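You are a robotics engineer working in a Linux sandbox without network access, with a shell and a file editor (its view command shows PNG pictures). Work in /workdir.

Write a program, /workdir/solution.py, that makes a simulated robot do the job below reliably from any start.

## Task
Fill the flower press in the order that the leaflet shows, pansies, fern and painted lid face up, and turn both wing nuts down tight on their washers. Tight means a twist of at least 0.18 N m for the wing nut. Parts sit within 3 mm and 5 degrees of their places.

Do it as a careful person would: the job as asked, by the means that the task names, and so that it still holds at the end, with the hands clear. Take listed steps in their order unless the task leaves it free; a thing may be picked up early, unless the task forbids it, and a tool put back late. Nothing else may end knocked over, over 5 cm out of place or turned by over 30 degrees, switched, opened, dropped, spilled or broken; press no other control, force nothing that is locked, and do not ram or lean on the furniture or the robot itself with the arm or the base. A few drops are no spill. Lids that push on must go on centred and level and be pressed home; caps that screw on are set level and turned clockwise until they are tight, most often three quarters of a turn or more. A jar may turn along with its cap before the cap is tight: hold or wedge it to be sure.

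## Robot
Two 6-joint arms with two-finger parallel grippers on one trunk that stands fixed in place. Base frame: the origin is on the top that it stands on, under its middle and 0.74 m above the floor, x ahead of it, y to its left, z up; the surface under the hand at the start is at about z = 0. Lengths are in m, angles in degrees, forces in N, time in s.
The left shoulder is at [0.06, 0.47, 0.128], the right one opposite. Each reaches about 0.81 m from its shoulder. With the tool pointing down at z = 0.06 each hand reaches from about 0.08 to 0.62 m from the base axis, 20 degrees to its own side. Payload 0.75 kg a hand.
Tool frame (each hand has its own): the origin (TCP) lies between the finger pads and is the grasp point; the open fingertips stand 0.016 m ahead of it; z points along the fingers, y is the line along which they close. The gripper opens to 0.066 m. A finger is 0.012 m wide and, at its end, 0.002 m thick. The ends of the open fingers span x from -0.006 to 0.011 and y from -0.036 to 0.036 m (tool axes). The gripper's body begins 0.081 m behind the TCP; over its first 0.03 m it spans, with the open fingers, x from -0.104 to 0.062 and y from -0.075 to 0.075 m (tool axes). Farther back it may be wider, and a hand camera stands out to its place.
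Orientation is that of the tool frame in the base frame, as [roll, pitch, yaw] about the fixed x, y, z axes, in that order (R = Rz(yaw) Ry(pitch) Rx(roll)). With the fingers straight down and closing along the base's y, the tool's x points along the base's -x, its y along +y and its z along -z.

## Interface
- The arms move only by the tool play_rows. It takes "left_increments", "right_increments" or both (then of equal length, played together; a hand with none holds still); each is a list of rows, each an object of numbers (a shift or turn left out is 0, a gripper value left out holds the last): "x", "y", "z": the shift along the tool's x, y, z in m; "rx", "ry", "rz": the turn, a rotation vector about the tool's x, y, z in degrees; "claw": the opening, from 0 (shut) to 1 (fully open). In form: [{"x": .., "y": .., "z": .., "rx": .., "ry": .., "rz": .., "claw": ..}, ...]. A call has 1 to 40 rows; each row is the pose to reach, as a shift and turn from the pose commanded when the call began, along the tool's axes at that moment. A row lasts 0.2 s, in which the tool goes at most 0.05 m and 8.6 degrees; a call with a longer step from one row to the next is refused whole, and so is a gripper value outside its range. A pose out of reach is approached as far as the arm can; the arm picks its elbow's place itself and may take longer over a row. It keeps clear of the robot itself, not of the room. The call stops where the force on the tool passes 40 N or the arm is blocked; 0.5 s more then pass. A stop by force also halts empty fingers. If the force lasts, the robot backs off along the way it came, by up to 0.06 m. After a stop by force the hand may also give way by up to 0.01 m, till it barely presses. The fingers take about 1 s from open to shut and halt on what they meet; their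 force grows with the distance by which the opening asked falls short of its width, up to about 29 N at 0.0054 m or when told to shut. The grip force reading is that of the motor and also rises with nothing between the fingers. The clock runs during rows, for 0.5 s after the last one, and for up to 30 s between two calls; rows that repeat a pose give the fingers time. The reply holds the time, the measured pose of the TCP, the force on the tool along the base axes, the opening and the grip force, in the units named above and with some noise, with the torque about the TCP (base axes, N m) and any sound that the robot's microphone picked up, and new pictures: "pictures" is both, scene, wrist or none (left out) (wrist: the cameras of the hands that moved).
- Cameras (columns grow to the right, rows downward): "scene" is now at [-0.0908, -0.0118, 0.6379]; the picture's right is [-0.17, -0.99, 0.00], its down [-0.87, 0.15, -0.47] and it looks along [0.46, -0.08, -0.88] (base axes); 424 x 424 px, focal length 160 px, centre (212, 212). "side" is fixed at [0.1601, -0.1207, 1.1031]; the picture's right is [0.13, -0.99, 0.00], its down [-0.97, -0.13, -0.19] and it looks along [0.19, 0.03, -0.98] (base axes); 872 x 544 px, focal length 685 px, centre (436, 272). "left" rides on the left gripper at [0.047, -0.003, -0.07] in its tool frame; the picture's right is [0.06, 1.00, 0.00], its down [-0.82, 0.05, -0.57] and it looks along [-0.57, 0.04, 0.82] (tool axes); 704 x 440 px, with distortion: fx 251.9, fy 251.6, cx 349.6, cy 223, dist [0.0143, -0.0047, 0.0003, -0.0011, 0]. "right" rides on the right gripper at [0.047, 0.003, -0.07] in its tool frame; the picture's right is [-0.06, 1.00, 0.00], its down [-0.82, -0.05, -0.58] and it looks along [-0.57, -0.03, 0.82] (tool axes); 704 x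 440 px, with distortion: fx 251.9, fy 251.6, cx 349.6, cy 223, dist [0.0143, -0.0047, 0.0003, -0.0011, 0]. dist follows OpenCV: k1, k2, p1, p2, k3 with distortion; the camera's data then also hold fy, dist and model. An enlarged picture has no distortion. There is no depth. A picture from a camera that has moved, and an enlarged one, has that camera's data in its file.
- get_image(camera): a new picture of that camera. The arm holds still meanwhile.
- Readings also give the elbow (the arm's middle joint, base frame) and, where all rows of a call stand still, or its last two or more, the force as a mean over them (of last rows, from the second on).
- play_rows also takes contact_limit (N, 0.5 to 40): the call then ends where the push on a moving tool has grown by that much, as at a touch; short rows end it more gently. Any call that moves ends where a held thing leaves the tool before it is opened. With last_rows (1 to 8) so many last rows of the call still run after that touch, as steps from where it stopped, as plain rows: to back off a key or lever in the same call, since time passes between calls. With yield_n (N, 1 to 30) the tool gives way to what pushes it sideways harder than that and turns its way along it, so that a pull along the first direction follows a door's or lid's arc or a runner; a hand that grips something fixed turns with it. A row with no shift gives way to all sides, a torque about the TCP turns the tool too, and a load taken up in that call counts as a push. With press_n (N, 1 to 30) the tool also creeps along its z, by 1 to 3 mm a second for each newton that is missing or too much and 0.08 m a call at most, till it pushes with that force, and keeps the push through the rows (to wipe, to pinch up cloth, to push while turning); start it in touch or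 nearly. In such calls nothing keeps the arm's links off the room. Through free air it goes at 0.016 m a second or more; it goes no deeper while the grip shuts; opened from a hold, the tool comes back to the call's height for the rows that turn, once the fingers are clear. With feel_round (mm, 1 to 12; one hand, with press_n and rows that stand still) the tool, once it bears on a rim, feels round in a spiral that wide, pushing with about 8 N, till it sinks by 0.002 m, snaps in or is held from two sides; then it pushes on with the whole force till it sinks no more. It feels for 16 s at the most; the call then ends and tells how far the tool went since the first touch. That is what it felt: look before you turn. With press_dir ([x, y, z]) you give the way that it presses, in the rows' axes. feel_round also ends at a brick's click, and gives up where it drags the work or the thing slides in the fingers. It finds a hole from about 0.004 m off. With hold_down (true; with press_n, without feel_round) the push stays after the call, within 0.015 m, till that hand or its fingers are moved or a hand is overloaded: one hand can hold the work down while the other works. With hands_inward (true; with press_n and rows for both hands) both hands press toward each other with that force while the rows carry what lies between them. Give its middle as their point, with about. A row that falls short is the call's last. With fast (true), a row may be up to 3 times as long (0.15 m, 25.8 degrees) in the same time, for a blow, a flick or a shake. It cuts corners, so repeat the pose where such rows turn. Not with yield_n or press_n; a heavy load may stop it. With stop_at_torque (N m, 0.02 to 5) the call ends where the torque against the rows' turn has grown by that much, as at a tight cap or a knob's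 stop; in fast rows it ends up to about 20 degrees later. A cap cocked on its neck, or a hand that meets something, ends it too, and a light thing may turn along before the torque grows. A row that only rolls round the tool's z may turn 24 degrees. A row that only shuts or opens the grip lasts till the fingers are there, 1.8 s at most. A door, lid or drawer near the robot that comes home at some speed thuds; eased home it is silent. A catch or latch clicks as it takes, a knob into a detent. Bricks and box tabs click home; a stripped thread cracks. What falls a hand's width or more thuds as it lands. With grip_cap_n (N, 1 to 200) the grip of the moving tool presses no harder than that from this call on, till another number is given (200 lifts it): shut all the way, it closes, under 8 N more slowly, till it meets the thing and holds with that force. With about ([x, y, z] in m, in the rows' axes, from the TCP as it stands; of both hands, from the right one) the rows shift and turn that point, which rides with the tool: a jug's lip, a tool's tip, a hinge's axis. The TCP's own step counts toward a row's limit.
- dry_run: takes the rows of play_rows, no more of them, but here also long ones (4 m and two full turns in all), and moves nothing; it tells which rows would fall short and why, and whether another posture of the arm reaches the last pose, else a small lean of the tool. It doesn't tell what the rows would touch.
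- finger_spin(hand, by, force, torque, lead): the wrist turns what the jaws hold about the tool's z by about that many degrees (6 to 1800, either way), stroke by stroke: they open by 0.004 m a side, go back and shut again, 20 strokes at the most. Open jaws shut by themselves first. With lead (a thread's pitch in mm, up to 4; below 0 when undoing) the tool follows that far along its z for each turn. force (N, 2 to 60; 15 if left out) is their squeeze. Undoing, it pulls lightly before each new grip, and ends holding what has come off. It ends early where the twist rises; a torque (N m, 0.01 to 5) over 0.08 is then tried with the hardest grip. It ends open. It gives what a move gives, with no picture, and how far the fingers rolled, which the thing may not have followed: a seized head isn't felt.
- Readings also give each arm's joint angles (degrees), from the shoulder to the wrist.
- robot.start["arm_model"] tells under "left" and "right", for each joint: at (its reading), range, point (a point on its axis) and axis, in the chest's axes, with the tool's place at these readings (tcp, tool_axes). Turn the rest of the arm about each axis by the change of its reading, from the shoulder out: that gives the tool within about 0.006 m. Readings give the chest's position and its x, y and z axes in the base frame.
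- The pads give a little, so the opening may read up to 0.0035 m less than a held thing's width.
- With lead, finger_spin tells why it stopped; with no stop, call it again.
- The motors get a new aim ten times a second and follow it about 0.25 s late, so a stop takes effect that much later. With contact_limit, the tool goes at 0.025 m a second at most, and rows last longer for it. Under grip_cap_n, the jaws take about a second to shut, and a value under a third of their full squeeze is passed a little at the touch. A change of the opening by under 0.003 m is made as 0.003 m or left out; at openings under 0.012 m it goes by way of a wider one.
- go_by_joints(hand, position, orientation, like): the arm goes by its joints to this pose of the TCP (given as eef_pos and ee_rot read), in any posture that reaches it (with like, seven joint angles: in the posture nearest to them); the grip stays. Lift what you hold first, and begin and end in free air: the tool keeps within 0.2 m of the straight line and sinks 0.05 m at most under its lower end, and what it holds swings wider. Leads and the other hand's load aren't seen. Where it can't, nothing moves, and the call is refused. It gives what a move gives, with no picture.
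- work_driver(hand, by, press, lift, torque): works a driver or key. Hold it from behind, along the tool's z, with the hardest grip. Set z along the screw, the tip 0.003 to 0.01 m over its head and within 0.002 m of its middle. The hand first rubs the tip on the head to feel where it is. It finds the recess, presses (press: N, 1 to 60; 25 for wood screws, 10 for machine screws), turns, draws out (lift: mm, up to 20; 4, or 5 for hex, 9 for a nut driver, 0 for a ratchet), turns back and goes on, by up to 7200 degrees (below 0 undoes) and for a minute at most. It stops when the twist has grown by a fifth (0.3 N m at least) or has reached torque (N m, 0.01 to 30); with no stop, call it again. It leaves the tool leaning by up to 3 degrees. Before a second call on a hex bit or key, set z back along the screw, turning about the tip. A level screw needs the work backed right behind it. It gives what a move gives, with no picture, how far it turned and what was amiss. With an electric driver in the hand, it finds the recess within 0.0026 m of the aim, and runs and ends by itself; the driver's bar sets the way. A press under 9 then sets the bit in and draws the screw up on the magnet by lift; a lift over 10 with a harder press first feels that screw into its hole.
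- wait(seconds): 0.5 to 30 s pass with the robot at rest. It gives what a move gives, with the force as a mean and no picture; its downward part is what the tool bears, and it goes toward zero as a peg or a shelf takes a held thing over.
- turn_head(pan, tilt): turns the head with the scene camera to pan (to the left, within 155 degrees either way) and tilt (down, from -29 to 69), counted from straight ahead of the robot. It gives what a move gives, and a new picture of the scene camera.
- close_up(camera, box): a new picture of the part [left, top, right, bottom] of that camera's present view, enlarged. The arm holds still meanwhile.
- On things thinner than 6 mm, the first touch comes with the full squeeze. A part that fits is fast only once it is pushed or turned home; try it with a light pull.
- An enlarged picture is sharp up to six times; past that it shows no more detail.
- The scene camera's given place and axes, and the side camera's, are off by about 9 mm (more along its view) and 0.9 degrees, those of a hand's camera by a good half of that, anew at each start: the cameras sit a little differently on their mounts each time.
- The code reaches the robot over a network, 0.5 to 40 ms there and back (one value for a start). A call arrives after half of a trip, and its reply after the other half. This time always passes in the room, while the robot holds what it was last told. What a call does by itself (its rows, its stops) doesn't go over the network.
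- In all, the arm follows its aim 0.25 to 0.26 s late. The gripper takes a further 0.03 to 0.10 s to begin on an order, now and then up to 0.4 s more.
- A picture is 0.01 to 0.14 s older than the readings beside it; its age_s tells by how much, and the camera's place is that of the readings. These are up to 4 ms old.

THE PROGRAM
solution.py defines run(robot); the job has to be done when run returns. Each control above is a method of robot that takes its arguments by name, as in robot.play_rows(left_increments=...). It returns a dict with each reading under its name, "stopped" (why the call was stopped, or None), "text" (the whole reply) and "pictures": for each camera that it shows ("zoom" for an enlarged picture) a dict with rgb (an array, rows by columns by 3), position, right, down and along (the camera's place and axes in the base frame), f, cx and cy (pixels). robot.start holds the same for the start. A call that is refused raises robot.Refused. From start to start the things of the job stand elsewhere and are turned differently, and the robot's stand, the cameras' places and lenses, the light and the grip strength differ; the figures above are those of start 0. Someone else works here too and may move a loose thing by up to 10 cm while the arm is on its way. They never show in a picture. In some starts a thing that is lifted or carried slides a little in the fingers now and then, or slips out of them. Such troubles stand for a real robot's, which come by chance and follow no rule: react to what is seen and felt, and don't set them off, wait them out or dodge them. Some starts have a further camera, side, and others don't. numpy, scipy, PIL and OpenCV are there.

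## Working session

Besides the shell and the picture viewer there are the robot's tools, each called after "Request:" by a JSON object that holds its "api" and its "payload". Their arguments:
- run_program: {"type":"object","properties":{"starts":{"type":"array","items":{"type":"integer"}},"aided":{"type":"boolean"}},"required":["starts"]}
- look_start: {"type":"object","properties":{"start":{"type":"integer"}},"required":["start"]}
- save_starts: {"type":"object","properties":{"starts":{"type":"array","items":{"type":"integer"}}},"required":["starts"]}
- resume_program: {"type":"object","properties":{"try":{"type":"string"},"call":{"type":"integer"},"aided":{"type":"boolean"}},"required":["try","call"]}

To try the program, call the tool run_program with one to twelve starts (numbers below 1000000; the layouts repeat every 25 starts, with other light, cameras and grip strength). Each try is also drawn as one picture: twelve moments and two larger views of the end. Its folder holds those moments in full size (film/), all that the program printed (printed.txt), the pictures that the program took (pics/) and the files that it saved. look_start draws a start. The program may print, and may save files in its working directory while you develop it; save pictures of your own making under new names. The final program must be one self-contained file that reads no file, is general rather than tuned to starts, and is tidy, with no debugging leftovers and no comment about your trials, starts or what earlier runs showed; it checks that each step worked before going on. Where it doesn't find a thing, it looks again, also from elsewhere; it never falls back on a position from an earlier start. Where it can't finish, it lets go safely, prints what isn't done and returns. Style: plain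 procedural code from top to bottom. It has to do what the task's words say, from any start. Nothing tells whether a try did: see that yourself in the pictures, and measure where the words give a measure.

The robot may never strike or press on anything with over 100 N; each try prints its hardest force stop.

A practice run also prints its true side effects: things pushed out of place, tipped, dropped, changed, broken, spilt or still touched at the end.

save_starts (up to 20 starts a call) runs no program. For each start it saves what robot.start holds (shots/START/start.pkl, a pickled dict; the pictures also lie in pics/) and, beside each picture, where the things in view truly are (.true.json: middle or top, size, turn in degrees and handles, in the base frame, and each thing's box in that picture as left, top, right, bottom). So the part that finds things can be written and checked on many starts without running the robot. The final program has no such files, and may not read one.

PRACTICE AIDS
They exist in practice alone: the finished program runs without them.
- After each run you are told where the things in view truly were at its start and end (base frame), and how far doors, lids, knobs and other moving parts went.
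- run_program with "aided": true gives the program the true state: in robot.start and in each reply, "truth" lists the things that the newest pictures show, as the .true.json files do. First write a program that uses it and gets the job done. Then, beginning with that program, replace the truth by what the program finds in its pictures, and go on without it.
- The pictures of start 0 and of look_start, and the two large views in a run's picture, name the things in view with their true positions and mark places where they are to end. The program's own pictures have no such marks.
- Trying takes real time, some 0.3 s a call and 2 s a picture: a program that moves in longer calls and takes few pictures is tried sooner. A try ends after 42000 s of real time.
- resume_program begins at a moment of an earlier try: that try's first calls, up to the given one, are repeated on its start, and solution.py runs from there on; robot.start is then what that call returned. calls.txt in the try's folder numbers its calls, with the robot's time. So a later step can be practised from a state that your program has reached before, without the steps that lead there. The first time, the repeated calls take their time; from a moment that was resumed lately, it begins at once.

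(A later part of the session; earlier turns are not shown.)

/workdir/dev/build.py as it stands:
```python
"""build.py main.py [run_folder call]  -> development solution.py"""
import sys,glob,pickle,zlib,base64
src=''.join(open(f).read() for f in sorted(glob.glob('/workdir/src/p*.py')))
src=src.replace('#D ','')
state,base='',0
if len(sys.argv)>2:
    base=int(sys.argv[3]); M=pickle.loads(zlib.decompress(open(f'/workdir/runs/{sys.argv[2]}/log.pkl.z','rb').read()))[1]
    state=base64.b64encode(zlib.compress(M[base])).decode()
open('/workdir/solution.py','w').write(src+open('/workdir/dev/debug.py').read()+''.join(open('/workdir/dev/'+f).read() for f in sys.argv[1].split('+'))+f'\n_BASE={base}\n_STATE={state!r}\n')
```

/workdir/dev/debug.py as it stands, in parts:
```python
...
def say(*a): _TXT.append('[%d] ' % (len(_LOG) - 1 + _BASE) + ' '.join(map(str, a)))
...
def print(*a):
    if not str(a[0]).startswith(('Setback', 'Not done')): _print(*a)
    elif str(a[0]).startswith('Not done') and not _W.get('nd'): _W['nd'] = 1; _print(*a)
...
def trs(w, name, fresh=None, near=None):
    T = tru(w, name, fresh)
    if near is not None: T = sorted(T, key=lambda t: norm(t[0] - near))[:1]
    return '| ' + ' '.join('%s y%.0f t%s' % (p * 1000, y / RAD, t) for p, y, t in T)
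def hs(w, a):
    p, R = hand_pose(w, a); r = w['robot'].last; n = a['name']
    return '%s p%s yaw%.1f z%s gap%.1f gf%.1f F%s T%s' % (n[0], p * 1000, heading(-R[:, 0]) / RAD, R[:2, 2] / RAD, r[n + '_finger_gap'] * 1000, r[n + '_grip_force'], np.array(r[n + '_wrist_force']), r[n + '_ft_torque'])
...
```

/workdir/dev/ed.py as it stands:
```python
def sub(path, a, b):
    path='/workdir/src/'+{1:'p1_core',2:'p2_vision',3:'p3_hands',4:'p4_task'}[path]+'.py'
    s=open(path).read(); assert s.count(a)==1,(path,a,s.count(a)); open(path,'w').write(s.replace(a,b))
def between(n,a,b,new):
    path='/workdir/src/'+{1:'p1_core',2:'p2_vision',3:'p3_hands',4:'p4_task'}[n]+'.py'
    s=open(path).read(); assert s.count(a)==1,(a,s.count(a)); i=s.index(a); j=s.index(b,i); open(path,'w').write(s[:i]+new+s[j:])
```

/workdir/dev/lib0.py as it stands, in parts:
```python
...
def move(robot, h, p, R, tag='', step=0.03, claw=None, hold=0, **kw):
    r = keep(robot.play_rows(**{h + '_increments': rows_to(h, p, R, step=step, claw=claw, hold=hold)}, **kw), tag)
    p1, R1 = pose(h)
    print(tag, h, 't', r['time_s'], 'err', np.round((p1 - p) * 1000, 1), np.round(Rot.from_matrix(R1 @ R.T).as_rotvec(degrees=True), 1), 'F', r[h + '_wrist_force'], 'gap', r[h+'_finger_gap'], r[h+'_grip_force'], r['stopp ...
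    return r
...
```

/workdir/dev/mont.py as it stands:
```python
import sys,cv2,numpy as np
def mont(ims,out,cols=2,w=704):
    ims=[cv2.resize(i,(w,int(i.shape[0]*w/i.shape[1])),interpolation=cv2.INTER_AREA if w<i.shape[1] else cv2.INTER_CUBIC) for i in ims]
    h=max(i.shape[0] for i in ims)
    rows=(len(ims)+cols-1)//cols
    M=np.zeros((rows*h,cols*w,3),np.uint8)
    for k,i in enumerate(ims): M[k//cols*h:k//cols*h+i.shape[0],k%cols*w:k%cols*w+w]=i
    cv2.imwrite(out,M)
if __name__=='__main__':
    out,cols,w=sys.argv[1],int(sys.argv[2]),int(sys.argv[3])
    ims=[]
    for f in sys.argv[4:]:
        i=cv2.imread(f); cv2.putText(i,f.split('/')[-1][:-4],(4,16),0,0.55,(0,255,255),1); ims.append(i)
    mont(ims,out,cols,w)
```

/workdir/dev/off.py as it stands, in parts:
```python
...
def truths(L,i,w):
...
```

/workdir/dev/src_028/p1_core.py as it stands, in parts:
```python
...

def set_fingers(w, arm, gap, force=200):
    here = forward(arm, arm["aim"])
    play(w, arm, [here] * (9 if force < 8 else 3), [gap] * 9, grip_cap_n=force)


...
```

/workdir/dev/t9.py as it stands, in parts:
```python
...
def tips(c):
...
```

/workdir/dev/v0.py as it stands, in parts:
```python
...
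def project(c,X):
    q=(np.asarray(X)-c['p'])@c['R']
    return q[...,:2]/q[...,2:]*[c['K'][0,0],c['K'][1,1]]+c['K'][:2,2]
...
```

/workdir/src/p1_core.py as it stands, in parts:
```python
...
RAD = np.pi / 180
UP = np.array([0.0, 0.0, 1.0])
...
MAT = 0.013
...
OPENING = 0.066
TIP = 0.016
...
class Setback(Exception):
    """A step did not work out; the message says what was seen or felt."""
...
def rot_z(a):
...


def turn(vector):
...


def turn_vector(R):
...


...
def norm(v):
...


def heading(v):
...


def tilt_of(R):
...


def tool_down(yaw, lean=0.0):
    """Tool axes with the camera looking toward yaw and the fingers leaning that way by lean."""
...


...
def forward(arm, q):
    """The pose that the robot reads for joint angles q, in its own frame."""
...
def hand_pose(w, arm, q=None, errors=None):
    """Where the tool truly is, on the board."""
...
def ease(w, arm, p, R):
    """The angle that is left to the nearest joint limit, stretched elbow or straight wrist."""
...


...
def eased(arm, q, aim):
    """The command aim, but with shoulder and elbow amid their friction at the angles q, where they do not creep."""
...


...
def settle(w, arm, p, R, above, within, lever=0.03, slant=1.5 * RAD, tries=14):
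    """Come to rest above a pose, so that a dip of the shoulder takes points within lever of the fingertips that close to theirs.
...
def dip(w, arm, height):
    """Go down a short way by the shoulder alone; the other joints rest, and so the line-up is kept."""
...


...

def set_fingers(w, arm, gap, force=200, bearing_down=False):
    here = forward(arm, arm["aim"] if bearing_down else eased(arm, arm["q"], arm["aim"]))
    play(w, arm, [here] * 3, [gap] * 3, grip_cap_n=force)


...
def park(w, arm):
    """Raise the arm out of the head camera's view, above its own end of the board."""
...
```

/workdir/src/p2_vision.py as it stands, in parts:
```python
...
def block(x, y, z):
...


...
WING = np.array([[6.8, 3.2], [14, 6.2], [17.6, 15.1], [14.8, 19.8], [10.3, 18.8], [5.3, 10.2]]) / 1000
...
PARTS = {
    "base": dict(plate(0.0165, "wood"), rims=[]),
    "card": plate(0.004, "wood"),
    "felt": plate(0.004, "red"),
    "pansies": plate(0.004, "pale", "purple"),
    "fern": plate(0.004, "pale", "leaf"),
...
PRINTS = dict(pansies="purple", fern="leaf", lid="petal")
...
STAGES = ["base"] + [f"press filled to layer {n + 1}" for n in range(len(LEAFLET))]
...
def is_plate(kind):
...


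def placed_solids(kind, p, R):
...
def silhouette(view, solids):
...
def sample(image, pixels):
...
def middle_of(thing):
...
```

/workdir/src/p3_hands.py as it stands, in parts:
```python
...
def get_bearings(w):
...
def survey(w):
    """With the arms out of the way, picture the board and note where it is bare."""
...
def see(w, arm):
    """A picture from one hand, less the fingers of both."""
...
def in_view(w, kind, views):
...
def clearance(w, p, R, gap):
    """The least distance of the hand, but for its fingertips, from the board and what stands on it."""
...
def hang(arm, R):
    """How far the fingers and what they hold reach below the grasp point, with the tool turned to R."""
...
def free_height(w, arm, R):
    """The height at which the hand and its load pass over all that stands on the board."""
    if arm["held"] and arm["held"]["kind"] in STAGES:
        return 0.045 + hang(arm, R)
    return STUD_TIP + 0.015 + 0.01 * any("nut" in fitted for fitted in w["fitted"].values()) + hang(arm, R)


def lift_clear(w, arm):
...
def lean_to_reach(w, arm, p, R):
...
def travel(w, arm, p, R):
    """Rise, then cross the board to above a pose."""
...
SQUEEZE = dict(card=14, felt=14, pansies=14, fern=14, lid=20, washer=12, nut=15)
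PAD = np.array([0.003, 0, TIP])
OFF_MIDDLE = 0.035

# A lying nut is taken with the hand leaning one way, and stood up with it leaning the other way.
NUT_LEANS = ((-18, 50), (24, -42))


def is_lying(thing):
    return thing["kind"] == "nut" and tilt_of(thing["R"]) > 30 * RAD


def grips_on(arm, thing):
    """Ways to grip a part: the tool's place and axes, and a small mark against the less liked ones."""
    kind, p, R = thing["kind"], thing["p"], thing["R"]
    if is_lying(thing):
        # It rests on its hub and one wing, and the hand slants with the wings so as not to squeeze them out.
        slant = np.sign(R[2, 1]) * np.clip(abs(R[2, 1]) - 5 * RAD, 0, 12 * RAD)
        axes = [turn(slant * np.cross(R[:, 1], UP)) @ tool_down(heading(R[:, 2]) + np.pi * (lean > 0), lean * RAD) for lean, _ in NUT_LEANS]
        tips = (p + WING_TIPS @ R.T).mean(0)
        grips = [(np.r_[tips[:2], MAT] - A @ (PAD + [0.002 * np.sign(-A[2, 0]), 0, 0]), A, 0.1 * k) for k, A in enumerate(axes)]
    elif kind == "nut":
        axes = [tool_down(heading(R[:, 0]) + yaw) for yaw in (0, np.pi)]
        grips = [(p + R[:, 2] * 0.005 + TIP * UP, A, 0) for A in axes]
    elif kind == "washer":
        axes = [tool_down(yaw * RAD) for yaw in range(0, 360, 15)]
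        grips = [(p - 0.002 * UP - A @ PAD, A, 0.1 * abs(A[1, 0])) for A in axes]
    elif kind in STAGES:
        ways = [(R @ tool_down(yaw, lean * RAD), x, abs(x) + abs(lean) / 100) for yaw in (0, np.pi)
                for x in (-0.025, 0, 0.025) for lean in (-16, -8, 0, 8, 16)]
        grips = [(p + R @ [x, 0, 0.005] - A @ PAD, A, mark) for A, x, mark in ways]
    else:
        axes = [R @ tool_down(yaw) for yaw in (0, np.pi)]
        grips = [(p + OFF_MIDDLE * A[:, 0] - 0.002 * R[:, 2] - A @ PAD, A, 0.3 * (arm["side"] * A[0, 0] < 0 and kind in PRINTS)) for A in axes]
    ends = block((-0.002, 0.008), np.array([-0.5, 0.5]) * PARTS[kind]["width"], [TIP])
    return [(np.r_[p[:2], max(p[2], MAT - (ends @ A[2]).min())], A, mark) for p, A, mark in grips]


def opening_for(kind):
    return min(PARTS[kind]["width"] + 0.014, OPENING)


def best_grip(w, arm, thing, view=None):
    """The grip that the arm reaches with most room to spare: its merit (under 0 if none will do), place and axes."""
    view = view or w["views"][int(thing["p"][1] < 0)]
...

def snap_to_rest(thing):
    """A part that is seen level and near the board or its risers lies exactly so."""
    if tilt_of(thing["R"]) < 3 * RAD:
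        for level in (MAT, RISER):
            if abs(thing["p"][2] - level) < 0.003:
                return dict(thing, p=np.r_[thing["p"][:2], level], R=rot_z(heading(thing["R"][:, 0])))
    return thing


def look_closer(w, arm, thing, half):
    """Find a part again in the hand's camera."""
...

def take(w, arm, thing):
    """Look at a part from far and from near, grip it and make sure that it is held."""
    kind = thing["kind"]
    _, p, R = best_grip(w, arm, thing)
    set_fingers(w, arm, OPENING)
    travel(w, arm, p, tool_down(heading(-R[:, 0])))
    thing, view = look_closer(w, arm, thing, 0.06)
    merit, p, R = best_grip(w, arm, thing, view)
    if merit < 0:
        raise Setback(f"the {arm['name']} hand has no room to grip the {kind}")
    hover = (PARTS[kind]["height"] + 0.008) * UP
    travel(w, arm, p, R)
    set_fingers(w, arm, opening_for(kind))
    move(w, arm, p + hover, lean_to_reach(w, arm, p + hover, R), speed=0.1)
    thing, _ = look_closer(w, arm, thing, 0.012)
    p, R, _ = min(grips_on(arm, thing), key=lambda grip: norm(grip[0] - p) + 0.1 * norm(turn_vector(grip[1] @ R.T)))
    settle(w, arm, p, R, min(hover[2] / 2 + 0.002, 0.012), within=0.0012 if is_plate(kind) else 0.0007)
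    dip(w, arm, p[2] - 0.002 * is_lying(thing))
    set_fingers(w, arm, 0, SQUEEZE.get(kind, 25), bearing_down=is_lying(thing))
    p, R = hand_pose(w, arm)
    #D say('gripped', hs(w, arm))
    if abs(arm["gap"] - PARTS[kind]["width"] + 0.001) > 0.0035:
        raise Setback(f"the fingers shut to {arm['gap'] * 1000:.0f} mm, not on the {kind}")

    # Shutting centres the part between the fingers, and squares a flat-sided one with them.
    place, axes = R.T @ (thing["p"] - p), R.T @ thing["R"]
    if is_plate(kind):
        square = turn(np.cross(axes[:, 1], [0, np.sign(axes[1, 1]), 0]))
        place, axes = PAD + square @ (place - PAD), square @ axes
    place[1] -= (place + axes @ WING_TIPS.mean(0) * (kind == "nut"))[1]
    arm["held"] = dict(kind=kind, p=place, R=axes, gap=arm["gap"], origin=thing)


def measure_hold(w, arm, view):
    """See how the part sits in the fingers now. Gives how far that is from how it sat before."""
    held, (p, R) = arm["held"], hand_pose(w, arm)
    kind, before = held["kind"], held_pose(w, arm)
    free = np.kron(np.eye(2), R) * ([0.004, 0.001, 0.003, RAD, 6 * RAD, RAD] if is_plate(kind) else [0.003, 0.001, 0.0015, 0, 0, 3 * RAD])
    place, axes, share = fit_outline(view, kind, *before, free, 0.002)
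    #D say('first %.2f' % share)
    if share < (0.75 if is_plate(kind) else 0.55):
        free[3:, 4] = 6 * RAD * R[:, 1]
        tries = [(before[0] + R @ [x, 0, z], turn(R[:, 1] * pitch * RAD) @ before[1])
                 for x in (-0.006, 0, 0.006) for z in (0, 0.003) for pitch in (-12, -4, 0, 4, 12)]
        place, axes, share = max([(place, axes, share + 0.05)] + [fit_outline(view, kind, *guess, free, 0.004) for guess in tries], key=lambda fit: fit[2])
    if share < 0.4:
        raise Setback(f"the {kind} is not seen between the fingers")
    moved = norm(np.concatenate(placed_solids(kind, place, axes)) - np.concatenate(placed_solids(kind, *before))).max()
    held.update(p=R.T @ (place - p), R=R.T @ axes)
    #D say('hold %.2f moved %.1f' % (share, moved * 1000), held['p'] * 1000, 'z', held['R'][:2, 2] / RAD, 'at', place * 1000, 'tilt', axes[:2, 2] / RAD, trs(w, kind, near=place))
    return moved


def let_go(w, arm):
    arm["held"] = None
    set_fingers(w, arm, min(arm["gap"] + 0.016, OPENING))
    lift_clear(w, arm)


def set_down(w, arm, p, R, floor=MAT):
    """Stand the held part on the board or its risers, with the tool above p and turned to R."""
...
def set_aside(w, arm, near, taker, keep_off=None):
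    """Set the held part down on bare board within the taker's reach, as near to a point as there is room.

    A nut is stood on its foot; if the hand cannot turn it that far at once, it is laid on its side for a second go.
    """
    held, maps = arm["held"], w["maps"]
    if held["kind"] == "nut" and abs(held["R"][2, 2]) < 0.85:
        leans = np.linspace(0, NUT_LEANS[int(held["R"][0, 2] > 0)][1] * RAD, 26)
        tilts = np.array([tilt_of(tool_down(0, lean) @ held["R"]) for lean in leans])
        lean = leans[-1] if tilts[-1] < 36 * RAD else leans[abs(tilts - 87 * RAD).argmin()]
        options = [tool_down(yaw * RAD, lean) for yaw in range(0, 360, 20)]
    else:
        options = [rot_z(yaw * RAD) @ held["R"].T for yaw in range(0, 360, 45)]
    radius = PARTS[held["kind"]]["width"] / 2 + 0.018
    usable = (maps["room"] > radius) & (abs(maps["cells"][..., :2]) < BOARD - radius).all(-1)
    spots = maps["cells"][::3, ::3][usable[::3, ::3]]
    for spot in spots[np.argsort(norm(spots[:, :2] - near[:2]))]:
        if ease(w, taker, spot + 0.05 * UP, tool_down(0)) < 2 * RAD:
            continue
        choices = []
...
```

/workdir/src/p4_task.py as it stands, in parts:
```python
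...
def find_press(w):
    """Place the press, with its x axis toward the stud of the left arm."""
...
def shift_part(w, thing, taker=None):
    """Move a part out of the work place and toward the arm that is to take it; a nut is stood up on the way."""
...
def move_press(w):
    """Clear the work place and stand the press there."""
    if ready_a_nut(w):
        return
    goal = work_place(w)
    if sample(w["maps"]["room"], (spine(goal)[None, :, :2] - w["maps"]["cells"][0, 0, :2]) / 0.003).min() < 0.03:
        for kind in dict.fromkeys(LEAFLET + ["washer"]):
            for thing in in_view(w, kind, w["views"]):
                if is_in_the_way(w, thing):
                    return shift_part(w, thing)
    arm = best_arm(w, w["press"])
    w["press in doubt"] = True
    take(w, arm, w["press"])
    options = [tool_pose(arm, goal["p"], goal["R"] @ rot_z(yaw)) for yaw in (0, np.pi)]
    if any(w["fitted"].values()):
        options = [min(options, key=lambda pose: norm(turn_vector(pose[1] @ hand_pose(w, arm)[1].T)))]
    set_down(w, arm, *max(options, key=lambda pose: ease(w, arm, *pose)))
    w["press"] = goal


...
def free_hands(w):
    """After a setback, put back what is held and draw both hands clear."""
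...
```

```bash
cd /workdir; cat > dev/hist2.py <<'EOF'
"""hist2.py runs... : moves of things seen lying low, away from the press"""
exec(open('dev/off.py').read())
for run in sys.argv[1:]:
  L,M=pickle.loads(zlib.decompress(open(f'/workdir/runs/{run}/log.pkl.z','rb').read()))
  w=[e[4] for e in L if e[4] and 'tb' in e[4]][0]
  last={}; print('==',run)
  for i,e in enumerate(L):
    if not e[2]['pictures'] or not e[2].get('truth'): continue
    for n,p,y,t in truths(L,i,w):
        if 'nut' in n or 'leaflet' in n or 'board' in n: continue
        if p[2]>0.03 and 'base' not in n: continue
        old=last.setdefault(n,[])
        if not any(norm(p-q)<0.005 and abs(t-tt)<4 for q,tt,_ in old):
            if i>8 and old: 
                q=min(old,key=lambda o:norm(o[0]-p)); print(i,n,q[0]*1000,round(q[2]/RAD),'->',p*1000,round(y/RAD),t,e[3][2:5])
            old.append((p,t,y))
EOF
python3 dev/hist2.py 027_start4 028_start0 028_start1 028_start2 028_start3 028_start5 028_start9 029_start3 029_start6; sed -n 20,30p runs/029_start3/dbg.txt | cut -c1-200
```

```text
== 027_start4
113 flower press base [79.8  1.2 50. ] -57 -> [-145.7  114.2   50. ] -90 0 ['next_step', 'do_job', 'main']
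311 folded baby t-shirt [345.5 349.7  30. ] 90 -> [345.5 354.7  10. ] 88 0 ['see', 'look_closer', 'take']
== 028_start0
205 flower press base [60. -1. 50.] 125 -> [-143.8  137.2   50. ] 90 0 ['next_step', 'do_job', 'main']
320 folded baby t-shirt [318.4 378.7  30. ] 91 -> [318.4 384.7  10. ] 89 0 ['see', 'look_closer', 'take']
545 thick washer [-69.9  95.1  23. ] 90 -> [-74.9  95.1  23. ] 100 0 ['next_step', 'do_job', 'main']
== 028_start1
259 flower press base [96. 26. 50.] -35 -> [-146.   74.   50.] -90 0 ['next_step', 'do_job', 'main']
507 folded baby t-shirt [321. 328.  30.] 91 -> [321. 334.  10.] 89 0 ['see', 'look_closer', 'take']
== 028_start2
135 flower press base [92.4 56.1 50. ] -166 -> [-143.7  124.7   50. ] -90 0 ['next_step', 'do_job', 'main']
346 folded baby t-shirt [339.  333.5  30. ] 91 -> [339.  338.5  10. ] 89 0 ['see', 'look_closer', 'take']
== 028_start3
264 flower press base [78.6 60.9 50. ] 15 -> [-145.3   97.3   50. ] 90 0 ['next_step', 'do_job', 'main']
444 flower press base [-145.3   97.3   50. ] 90 -> [-163.3   99.3   57. ] 90 25 ['see', 'thread_on', 'add_layer']
== 028_start5
139 flower press base [102.2  31.2  50. ] -27 -> [-145.8   94.6   50. ] -90 0 ['next_step', 'do_job', 'main']
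338 folded baby t-shirt [324.8 337.5  30. ] 92 -> [324.7 343.5  10. ] 90 0 ['see', 'look_closer', 'take']
== 028_start9
141 flower press base [ 5.9  0.2 50. ] -162 -> [-146.8   24.2   50. ] -90 0 ['next_step', 'do_job', 'main']
308 corrugated card [ 20.1 324.   23. ] -180 -> [  9.1 326.2  23. ] -180 0 ['next_step', 'do_job', 'main']
474 folded baby t-shirt [327.7 373.1  30. ] 90 -> [328.8 379.   10. ] 88 0 ['see', 'look_closer', 'take']
638 felt pad [ 20.2 408.   23. ] -180 -> [ 25.1 407.   23. ] -179 0 ['next_step', 'do_job', 'main']
738 flower press base [-146.8   24.2   50. ] -90 -> [-165.8   25.4   57. ] -90 26 ['see', 'thread_on', 'add_layer']
== 029_start3
125 flower press base [78.6 60.9 50. ] 15 -> [-145.3   94.3   50. ] 91 0 ['next_step', 'do_job', 'main']
125 corrugated card [ 19.7 156.   23. ] 180 -> [ -3.2 188.   20. ] 180 10 ['next_step', 'do_job', 'main']
131 folded baby t-shirt [319.  328.5  30. ] 91 -> [319.  333.5  10. ] 89 0 ['see', 'look_closer', 'take']
266 corrugated card [ -3.2 188.   20. ] 180 -> [ -5.2 198.   15. ] -178 0 ['next_step', 'do_job', 'main']
== 029_start6
268 thick washer [-70.2  94.9  23. ] 90 -> [-70.2 103.9  20. ] 120 33 ['next_step', 'do_job', 'main']
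370 flower press base [112.   12.1  50. ] 117 -> [-145.   115.6   50. ] 90 0 ['next_step', 'do_job', 'main']
562 folded baby t-shirt [344.2 349.   30. ] 90 -> [344.2 355.   10. ] 88 0 ['see', 'look_closer', 'take']
[102] closer base 0.98 [79.7 60.9 21.2] tilt 0 roll 0 | [78.6 60.9 50. ] y15 t0
[109] closer base 0.98 [80.5 61.3 21.2] tilt 0 roll 0 | [78.6 60.9 50. ] y15 t0
[113] gripped r p[58.6 55.2 34.5] yaw14.5 z[-0.3 -0.8] gap53.5 gf22.7 F[-2.7 -3.6  0. ] T[0.26, -0.29, 0.02]
[118] down r p[-144.9   72.6   35.7] yaw90.0 z[ 0.2 -0.5] gap53.5 gf23.0 F[-0.8 -3.2  5.9] T[-0.03, -0.18, -0.03]
[121] MARK next: put on layer 1 (card) t=277 cpu=66
[126] press ['0.96'] [-146.5   92.1   13. ] 90.6 | [-145.3   94.3   50. ] y91 t0
[126] located card [('0.95', array([ 22.2, 325.5])), ('0.92', array([ -0.1, 187.6])), ('0.81', array([ 206.9, -184.2])), ('0.78', array([  21.8, -413.7]))]
[131] closer card 0.99 [ 20.  324.1  23. ] tilt 0 roll 0 | [ 20. 324.  23.] y180 t0
[137] closer card 0.99 [ 20.3 323.9  23. ] tilt 0 roll 0 | [ 20. 324.  23.] y180 t0
[140] gripped l p[-11.8 323.   34.2] yaw0.1 z[-0.7  0.6] gap53.3 gf11.9 F[ 1.2 -1.2  0.6] T[0.02, 0.2, -0.01]
[144] first 0.98
```

```bash
cd /workdir; cp -r src dev/src_029; cat dev/ed.py; grep -n "best_grip\|grips_on\|opening_for\|is_lying\|WING_TIPS" src/*.py | cut -c1-170
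```

```text
def sub(path, a, b):
    path='/workdir/src/'+{1:'p1_core',2:'p2_vision',3:'p3_hands',4:'p4_task'}[path]+'.py'
    s=open(path).read(); assert s.count(a)==1,(path,a,s.count(a)); open(path,'w').write(s.replace(a,b))
def between(n,a,b,new):
    path='/workdir/src/'+{1:'p1_core',2:'p2_vision',3:'p3_hands',4:'p4_task'}[n]+'.py'
    s=open(path).read(); assert s.count(a)==1,(a,s.count(a)); i=s.index(a); j=s.index(b,i); open(path,'w').write(s[:i]+new+s[j:])
src/p2_vision.py:25:WING_TIPS = np.array([[0, -WING[2, 0], WING[2, 1]], [0, WING[2, 0], WING[2, 1]]])
src/p3_hands.py:161:def is_lying(thing):
src/p3_hands.py:165:def grips_on(arm, thing):
src/p3_hands.py:168:    if is_lying(thing):
src/p3_hands.py:172:        tips = (p + WING_TIPS @ R.T).mean(0)
src/p3_hands.py:191:def opening_for(kind):
src/p3_hands.py:195:def best_grip(w, arm, thing, view=None):
src/p3_hands.py:198:    gap, options = opening_for(thing["kind"]), []
src/p3_hands.py:199:    for p, R, mark in grips_on(arm, thing):
src/p3_hands.py:213:    merit, arm = max(((best_grip(w, arm, thing)[0], arm) for arm in w["arms"]), key=lambda pair: pair[0])
src/p3_hands.py:232:    level = MAT if is_lying(thing) else thing["p"][2]
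src/p3_hands.py:249:    _, p, R = best_grip(w, arm, thing)
src/p3_hands.py:253:    merit, p, R = best_grip(w, arm, thing, view)
src/p3_hands.py:258:    set_fingers(w, arm, opening_for(kind))
src/p3_hands.py:261:    p, R, _ = min(grips_on(arm, thing), key=lambda grip: norm(grip[0] - p) + 0.1 * norm(turn_vector(grip[1] @ R.T)))
src/p3_hands.py:263:    dip(w, arm, p[2] - 0.002 * is_lying(thing))
src/p3_hands.py:264:    set_fingers(w, arm, 0, SQUEEZE.get(kind, 25), bearing_down=is_lying(thing))
src/p3_hands.py:275:    place[1] -= (place + axes @ WING_TIPS.mean(0) * (kind == "nut"))[1]
src/p3_hands.py:345:                choices.append((min(ease(w, arm, p, R) / (20 * RAD), clearance(w, p, R, opening_for(held["kind"])) / 0.015), p, R))
src/p4_task.py:37:    arm = taker if taker and best_grip(w, taker, thing)[0] > 0.2 else best_arm(w, thing)
src/p4_task.py:47:    return not is_lying(thing) and best_grip(w, arm, thing)[0] > 0.2
src/p4_task.py:56:        takers = [max(takers, key=lambda arm: best_grip(w, arm, nut)[0]) for nut in nuts]
src/p4_task.py:59:        shift_part(w, *max(waiting, key=lambda pair: best_grip(w, pair[1], pair[0])[0]))
```

```bash
cd /workdir; cat > /tmp/e1.py <<'EOF'
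import sys; sys.path.insert(0,'/workdir/dev')
from ed import *
sub(2,'''WING_TIPS = np.array([[0, -WING[2, 0], WING[2, 1]], [0, WING[2, 0], WING[2, 1]]])
''','')
between(3,'# A lying nut is taken with the hand leaning one way','def snap_to_rest','''# A lying nut is taken with the hand leaning one way, and stood up with it leaning the other way.
NUT_LEANS = ((-18, 50), (24, -42))

# Lines across a nut that the fingers can close on: from tip to tip, and from edge to edge of one wing.
WING_TIPS = np.array([[0, -0.0176, 0.0151], [0, 0.0176, 0.0151]])
ONE_WING = np.array([[0, 0.0066, 0.0124], [0, 0.0148, 0.0084]])


def is_lying(thing):
    return thing["kind"] == "nut" and tilt_of(thing["R"]) > 30 * RAD


def grips_on_lying_nut(nut):
    """A nut that rests on both wings is taken by their tips. One that rests on its hub would roll out of that grip: it is taken by one wing."""
    p, R, grips = nut["p"], nut["R"], []
    for k, (lean, _) in enumerate(NUT_LEANS):
        if tilt_of(R) > 103 * RAD:
            ways = [(WING_TIPS, -0.002, 0)]
        else:
            ways = [(ONE_WING * [1, side, 1], 0.005, 0.6 * (side * R[2, 1] < -8 * RAD)) for side in (1, -1)]
        for span, along, mark in ways:
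            ends = p + span @ R.T
            outward = np.cross(ends[1] - ends[0], UP)
            A = tool_down(heading(outward * (outward @ R[:, 2])) + np.pi * (lean > 0), lean * RAD)
            grips.append((np.r_[ends.mean(0)[:2], MAT] - A @ (PAD - [along * np.sign(lean), 0, 0]), A, span, mark + 0.1 * k))
    return grips


def grips_on(arm, thing):
    """Ways to grip a part: the tool's pose, the line across the part that the fingers close on, and a mark against the less liked."""
    kind, p, R = thing["kind"], thing["p"], thing["R"]
    across = np.outer((-0.5, 0.5), [0, PARTS[kind]["width"], 0])
    if is_lying(thing):
        grips = grips_on_lying_nut(thing)
    elif kind == "nut":
        grips = [(p + R[:, 2] * 0.005 + TIP * UP, tool_down(heading(R[:, 0]) + yaw), WING_TIPS, 0) for yaw in (0, np.pi)]
    elif kind == "washer":
        axes = [tool_down(yaw * RAD) for yaw in range(0, 360, 15)]
        grips = [(p - 0.002 * UP - A @ PAD, A, across @ A.T @ R, 0.1 * abs(A[1, 0])) for A in axes]
    elif kind in STAGES:
        ways = [(R @ tool_down(yaw, lean * RAD), x, 8 * abs(x) + abs(lean) / 100) for yaw in (0, np.pi)
                for x in (-0.025, 0, 0.025) for lean in (-16, -8, 0, 8, 16)]
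        grips = [(p + R @ [x, 0, 0.005] - A @ PAD, A, across + [x, 0, 0], mark) for A, x, mark in ways]
    else:
        ways = [(R @ tool_down(yaw), -np.cos(yaw) * x, 10 * abs(x - OFF_MIDDLE)) for yaw in (0, np.pi) for x in (0.015, OFF_MIDDLE, 0.06)]
        grips = [(p + R @ [x, 0, -0.002] - A @ PAD, A, across + [x, 0, 0], mark + 0.3 * (arm["side"] * A[0, 0] < 0 and kind in PRINTS))
                 for A, x, mark in ways]
    ways = []
    for place, A, span, mark in grips:
        width = norm(span[1] - span[0])
        lowest = (block((-0.002, 0.008), (-width / 2, width / 2), [TIP]) @ A[2]).min()
        ways.append(dict(p=np.r_[place[:2], max(place[2], MAT - lowest)], R=A, span=span, mark=mark, width=width, opening=min(width + 0.014, OPENING)))
    return ways


def best_grip(w, arm, thing, view=None):
    """The grip that the arm reaches with most room to spare, with its merit: under 0 if none will do."""
    view = view or w["views"][int(thing["p"][1] < 0)]
    grips = grips_on(arm, thing)
    for grip in grips:
        p, R, gap = grip["p"], grip["R"], grip["opening"]
        grip["merit"] = ease(w, arm, p, R) / (12 * RAD) + 0.5
        if grip["merit"] > 0:
            feet = p + block((-0.002, 0.003, 0.008), np.outer((-1, 1), gap / 2 + np.array([-0.003, 0, 0.003])).ravel(), [TIP]) @ R.T
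            pixels = project(view, feet)[None]
            own = silhouette(view, placed_solids(thing["kind"], thing["p"], thing["R"]))
            crowded = (sample(view["seen"] & ~own, pixels) * (1 - sample(view["colours"]["mat"], pixels))).mean()
            grip["merit"] = min(grip["merit"], clearance(w, p, R, gap) / 0.008, 1.5) * max(1 - 2 * crowded, 0.2) * (1 - grip["mark"])
    return max(grips, key=lambda grip: grip["merit"])


def best_arm(w, thing):
    merit, arm = max(((best_grip(w, arm, thing)["merit"], arm) for arm in w["arms"]), key=lambda pair: pair[0])
    if merit < 0:
        raise Setback(f"neither hand can grip the {thing['kind']} where it lies")
    return arm


''')
between(3,'def take(w, arm, thing):','def measure_hold','''def take(w, arm, thing):
    """Look at a part from far and from near, grip it and make sure that it is held."""
    kind = thing["kind"]
    grip = best_grip(w, arm, thing)
    set_fingers(w, arm, OPENING)
    travel(w, arm, grip["p"], tool_down(heading(-grip["R"][:, 0])))
    thing, view = look_closer(w, arm, thing, 0.06)
    grip = best_grip(w, arm, thing, view)
    if grip["merit"] < 0:
        raise Setback(f"the {arm['name']} hand has no room to grip the {kind}")
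    p, R, hover = grip["p"], grip["R"], (PARTS[kind]["height"] + 0.008) * UP
    travel(w, arm, p, R)
    move(w, arm, p + hover, lean_to_reach(w, arm, p + hover, R), speed=0.1)
    thing, _ = look_closer(w, arm, thing, 0.012)
    grip = min(grips_on(arm, thing), key=lambda grip: norm(grip["p"] - p) + 0.1 * norm(turn_vector(grip["R"] @ R.T)))
    set_fingers(w, arm, grip["opening"])
    settle(w, arm, grip["p"], grip["R"], min(hover[2] / 2 + 0.003, 0.016), within=0.0012 if is_plate(kind) else 0.0007)
    dip(w, arm, grip["p"][2] - 0.001 * is_lying(thing))
    set_fingers(w, arm, 0, SQUEEZE.get(kind, 25))
    #D say('gripped', hs(w, arm), 'miss', (hand_pose(w, arm)[0] - grip['p']) * 1000, 'merit', grip['mark'])
    if abs(arm["gap"] - grip["width"] + 0.001) > 0.0035:
        raise Setback(f"the fingers shut to {arm['gap'] * 1000:.0f} mm, not on the {kind}")

    # Shutting centres the part between the fingers and squares it with them.
    p, R = hand_pose(w, arm)
    ends = (thing["p"] + grip["span"] @ thing["R"].T - p) @ R
    across = (ends[1] - ends[0]) / grip["width"]
    axes = turn(np.cross(across, [0, np.sign(across[1]), 0])) @ R.T @ thing["R"]
    arm["held"] = dict(kind=kind, p=ends.mean(0) * [1, 0, 1] - axes @ grip["span"].mean(0), R=axes, gap=arm["gap"], origin=thing)


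''')
sub(3,'''[0.003, 0.001, 0.0015, 0, 0, 3 * RAD])''','''[0.003, 0.001, 0.0015, 0, 0, 3 * RAD])
    if is_lying(held["origin"]):
        free[3:, 3:] = 4 * RAD * R''')
sub(3,'''        leans = np.linspace(0, NUT_LEANS[int(held["R"][0, 2] > 0)][1] * RAD, 26)
        tilts = np.array([tilt_of(tool_down(0, lean) @ held["R"]) for lean in leans])
        lean = leans[-1] if tilts[-1] < 36 * RAD else leans[abs(tilts - 87 * RAD).argmin()]
        options = [tool_down(yaw * RAD, lean) for yaw in range(0, 360, 20)]
''','''        slant = turn([np.clip(np.arcsin(held["R"][1, 2]), -14 * RAD, 14 * RAD), 0, 0])
        leaned = [tool_down(0, lean * RAD) for lean in np.linspace(0, NUT_LEANS[int(held["R"][0, 2] > 0)][1], 26)]
        axes = slant @ leaned[-1]
        if tilt_of(axes @ held["R"]) > 36 * RAD:
            axes = min(leaned, key=lambda A: abs(tilt_of(A @ held["R"]) - 87 * RAD))
        options = [rot_z(yaw * RAD) @ axes for yaw in range(0, 360, 20)]
''')
sub(3,'''clearance(w, p, R, opening_for(held["kind"])) / 0.015)''','''clearance(w, p, R, arm["gap"] + 0.012) / 0.015)''')
sub(3,'''    set_fingers(w, arm, min(arm["gap"] + 0.016, OPENING))''','''    set_fingers(w, arm, min(arm["gap"] + 0.014, OPENING))''')
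sub(3,'return 0.045 + hang(arm, R)','return 0.06 + hang(arm, R)')
sub(1,'''def set_fingers(w, arm, gap, force=200, bearing_down=False):
    here = forward(arm, arm["aim"] if bearing_down else eased(arm, arm["q"], arm["aim"]))
''','''def set_fingers(w, arm, gap, force=200):
    here = forward(arm, eased(arm, arm["q"], arm["aim"]))
''')
s=open('/workdir/src/p4_task.py').read()
import re
s=re.sub(r'(best_grip\([^()]*\))\[0\]',r'\1["merit"]',s)
s=s.replace('''    take(w, arm, w["press"])
''','''    take(w, arm, w["press"])
    lift_clear(w, arm)
    measure_hold(w, arm, see(w, arm))
''')
open('/workdir/src/p4_task.py','w').write(s)
EOF
python3 /tmp/e1.py; grep -n "best_grip" src/p4_task.py | cut -c1-160
cat > dev/m_nut.py <<'EOF'

def knock(w, arm, nut, k):
    yaw = heading(nut["R"][:, 0]) + np.pi * (k % 2) + 0.25 * np.sin(3 * k)
    d = rot_z(yaw)[:, 0]
    R = max([tool_down(yaw + a) for a in (np.pi / 2, -np.pi / 2)], key=lambda A: ease(w, arm, nut["p"] + 0.03 * UP, A))
    set_fingers(w, arm, 0)
    a = nut["p"] - 0.016 * d + (0.014 + TIP) * UP + 0.0 * R[:, 0]
    travel(w, arm, a, R)
    R = max([tool_down(yaw + a) for a in (0, np.pi)], key=lambda A: ease(w, arm, nut["p"] + 0.03 * UP, A))
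    move(w, arm, a, R)
def lay(w, arm, nut, k):
    # take an upright nut with a leaning hand and lay it on its side
    options = [tool_down(heading(nut["R"][:, 0]) + yaw, -20 * RAD) for yaw in (0, np.pi)]
    A = max(options, key=lambda A: ease(w, arm, nut["p"] + 0.03 * UP, A))
    set_fingers(w, arm, 0.05)
    travel(w, arm, nut["p"], A)
    nut, _ = look_closer(w, arm, nut, 0.03)
    p = nut["p"] + 0.0151 * UP - A @ (PAD - [0, 0, 0.005])
    settle(w, arm, p, A, 0.016, within=0.001); dip(w, arm, p[2]); set_fingers(w, arm, 0, 15)
    p, R = hand_pose(w, arm)
    arm["held"] = dict(kind="nut", p=R.T @ (nut["p"] - p), R=R.T @ nut["R"], gap=arm["gap"], origin=nut)
    spot = np.array([-0.135, arm["side"] * (0.2 + 0.05 * np.sin(2.1 * k)), MAT])
    opts = [tool_down((137 * k + 20 * j) * RAD, 45 * RAD) for j in range(18)]
    R = next(A for A in opts if ease(w, arm, spot + 0.03 * UP, A) > 8 * RAD and ease(w, arm, spot + 0.1 * UP, A) > 0)
    set_down(w, arm, spot - R @ arm["held"]["p"], R)
def main(w, resumed):
    get_bearings(w); survey(w); find_press(w)
    for k in range(_N):
        try:
            get_bearings(w); survey(w)
            nuts = sorted(in_view(w, "nut", w["views"])[:2], key=lambda n: -n["p"][1])
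            say('nuts', [('%.2f' % t['score'], middle_of(t)[:2] * 1000, round(tilt_of(t['R']) / RAD)) for t in nuts], trs(w, 'nut'))
            lying = [(n, a) for n, a in zip(nuts, w["arms"]) if is_lying(n)]
            if lying: shift_part(w, *lying[0])
            else:
                for n, a in zip(nuts, w["arms"]): lay(w, a, n, k + a["side"]); park(w, a)
        except (Setback, w["robot"].Refused) as s:
            say('SETBACK', s); free_hands(w)
_N = 11
EOF
python3 dev/build.py m_nut.py; python3 -c "import solution"
```

```text
37:    arm = taker if taker and best_grip(w, taker, thing)["merit"] > 0.2 else best_arm(w, thing)
47:    return not is_lying(thing) and best_grip(w, arm, thing)["merit"] > 0.2
56:        takers = [max(takers, key=lambda arm: best_grip(w, arm, nut)["merit"]) for nut in nuts]
59:        shift_part(w, *max(waiting, key=lambda pair: best_grip(w, pair[1], pair[0])["merit"]))
```

```bash
cd /workdir; cat > /tmp/e2.py <<'EOF'
import sys; sys.path.insert(0,'/workdir/dev')
from ed import *
sub(3,'''    set_fingers(w, arm, grip["opening"])
    settle(''','''    settle(''')
sub(3,'''    travel(w, arm, p, R)
    move(w, arm, p + hover,''','''    travel(w, arm, p, R)
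    set_fingers(w, arm, grip["opening"])
    move(w, arm, p + hover,''')
s=open('/workdir/dev/m_nut.py').read()
s=s[s.index('def lay('):]
open('/workdir/dev/m_nut.py','w').write('\n'+s)
EOF
python3 /tmp/e2.py; python3 dev/build.py m_nut.py; python3 -c "import solution"
```

```text
(no output)
```

Request:
{"api": "run_program", "payload": {"starts": [6], "aided": true}}

```text
start 6: the program ran to its end; ended at 732 s after 378 calls; force stops 0; side effects: none; picture: runs/030_start6/film.png
truly, at the start (base frame, m): flower press base middle [0.467, -0.101, 0.05], turned 118.0 degrees; corrugated card middle [0.374, 0.042, 0.023], turned -179.0 degrees; pansy blotter middle [0.377, -0.354, 0.023], turned -179.0 degrees; felt pad middle [0.377, -0.27, 0.023], turned -179.0 degrees; corrugated card middle [0.372, 0.21, 0.023], turned -179.0 degrees; fern blotter middle [0.373, 0.126, 0.023], turned -179.0 degrees; felt pad middle [0.371, 0.294, 0.023], turned -179.0 degrees; corrugated card middle [0.379, -0.522, 0.023], turned -179.0 degrees; painted press lid middle [0.378, -0.438, 0.027], turned -179.0 degrees; thick washer middle [0.284, -0.02, 0.023], turned 91.0 degrees; thick washer middle [0.286, -0.21, 0.023], turned 91.0 degrees; wing nut middle [0.215, -0.039, 0.02], turned 12.0 degrees; wing nut middle [0.189, -0.221, 0.02], turned 170.0 degrees; flower press project board middle [0.355, -0.115, 0.011], turned -89.0 degrees; red cloth weight middle [0.663, 0.238, 0.05], turned 90.0 degrees; flower press leaflet middle [0.713, -0.096, 0.133], turned -82.0 degrees
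truly, at the end (base frame, m): flower press base middle [0.467, -0.101, 0.05], turned 118.0 degrees; corrugated card middle [0.374, 0.042, 0.023], turned -179.0 degrees; pansy blotter middle [0.377, -0.354, 0.023], turned -179.0 degrees; felt pad middle [0.377, -0.27, 0.023], turned -179.0 degrees; corrugated card middle [0.372, 0.21, 0.023], turned -179.0 degrees; fern blotter middle [0.373, 0.126, 0.023], turned -179.0 degrees; felt pad middle [0.371, 0.294, 0.023], turned -179.0 degrees; corrugated card middle [0.379, -0.522, 0.023], turned -179.0 degrees; painted press lid middle [0.378, -0.438, 0.027], turned -179.0 degrees; thick washer middle [0.284, -0.02, 0.023], turned 91.0 degrees; thick washer middle [0.286, -0.21, 0.023], turned 91.0 degrees; wing nut middle [0.214, 0.216, 0.02], turned 113.0 degrees; wing nut middle [0.228, -0.334, 0.019], turned -168.0 degrees; flower press project board middle [0.355, -0.115, 0.011], turned -89.0 degrees
truly, parts that move: dress form turns from 0 (shut) to 360 (open) degrees: -0 at the start, -0 to -0 on the way, -0 at the end
calls 379 cpu 38 setbacks 0
```

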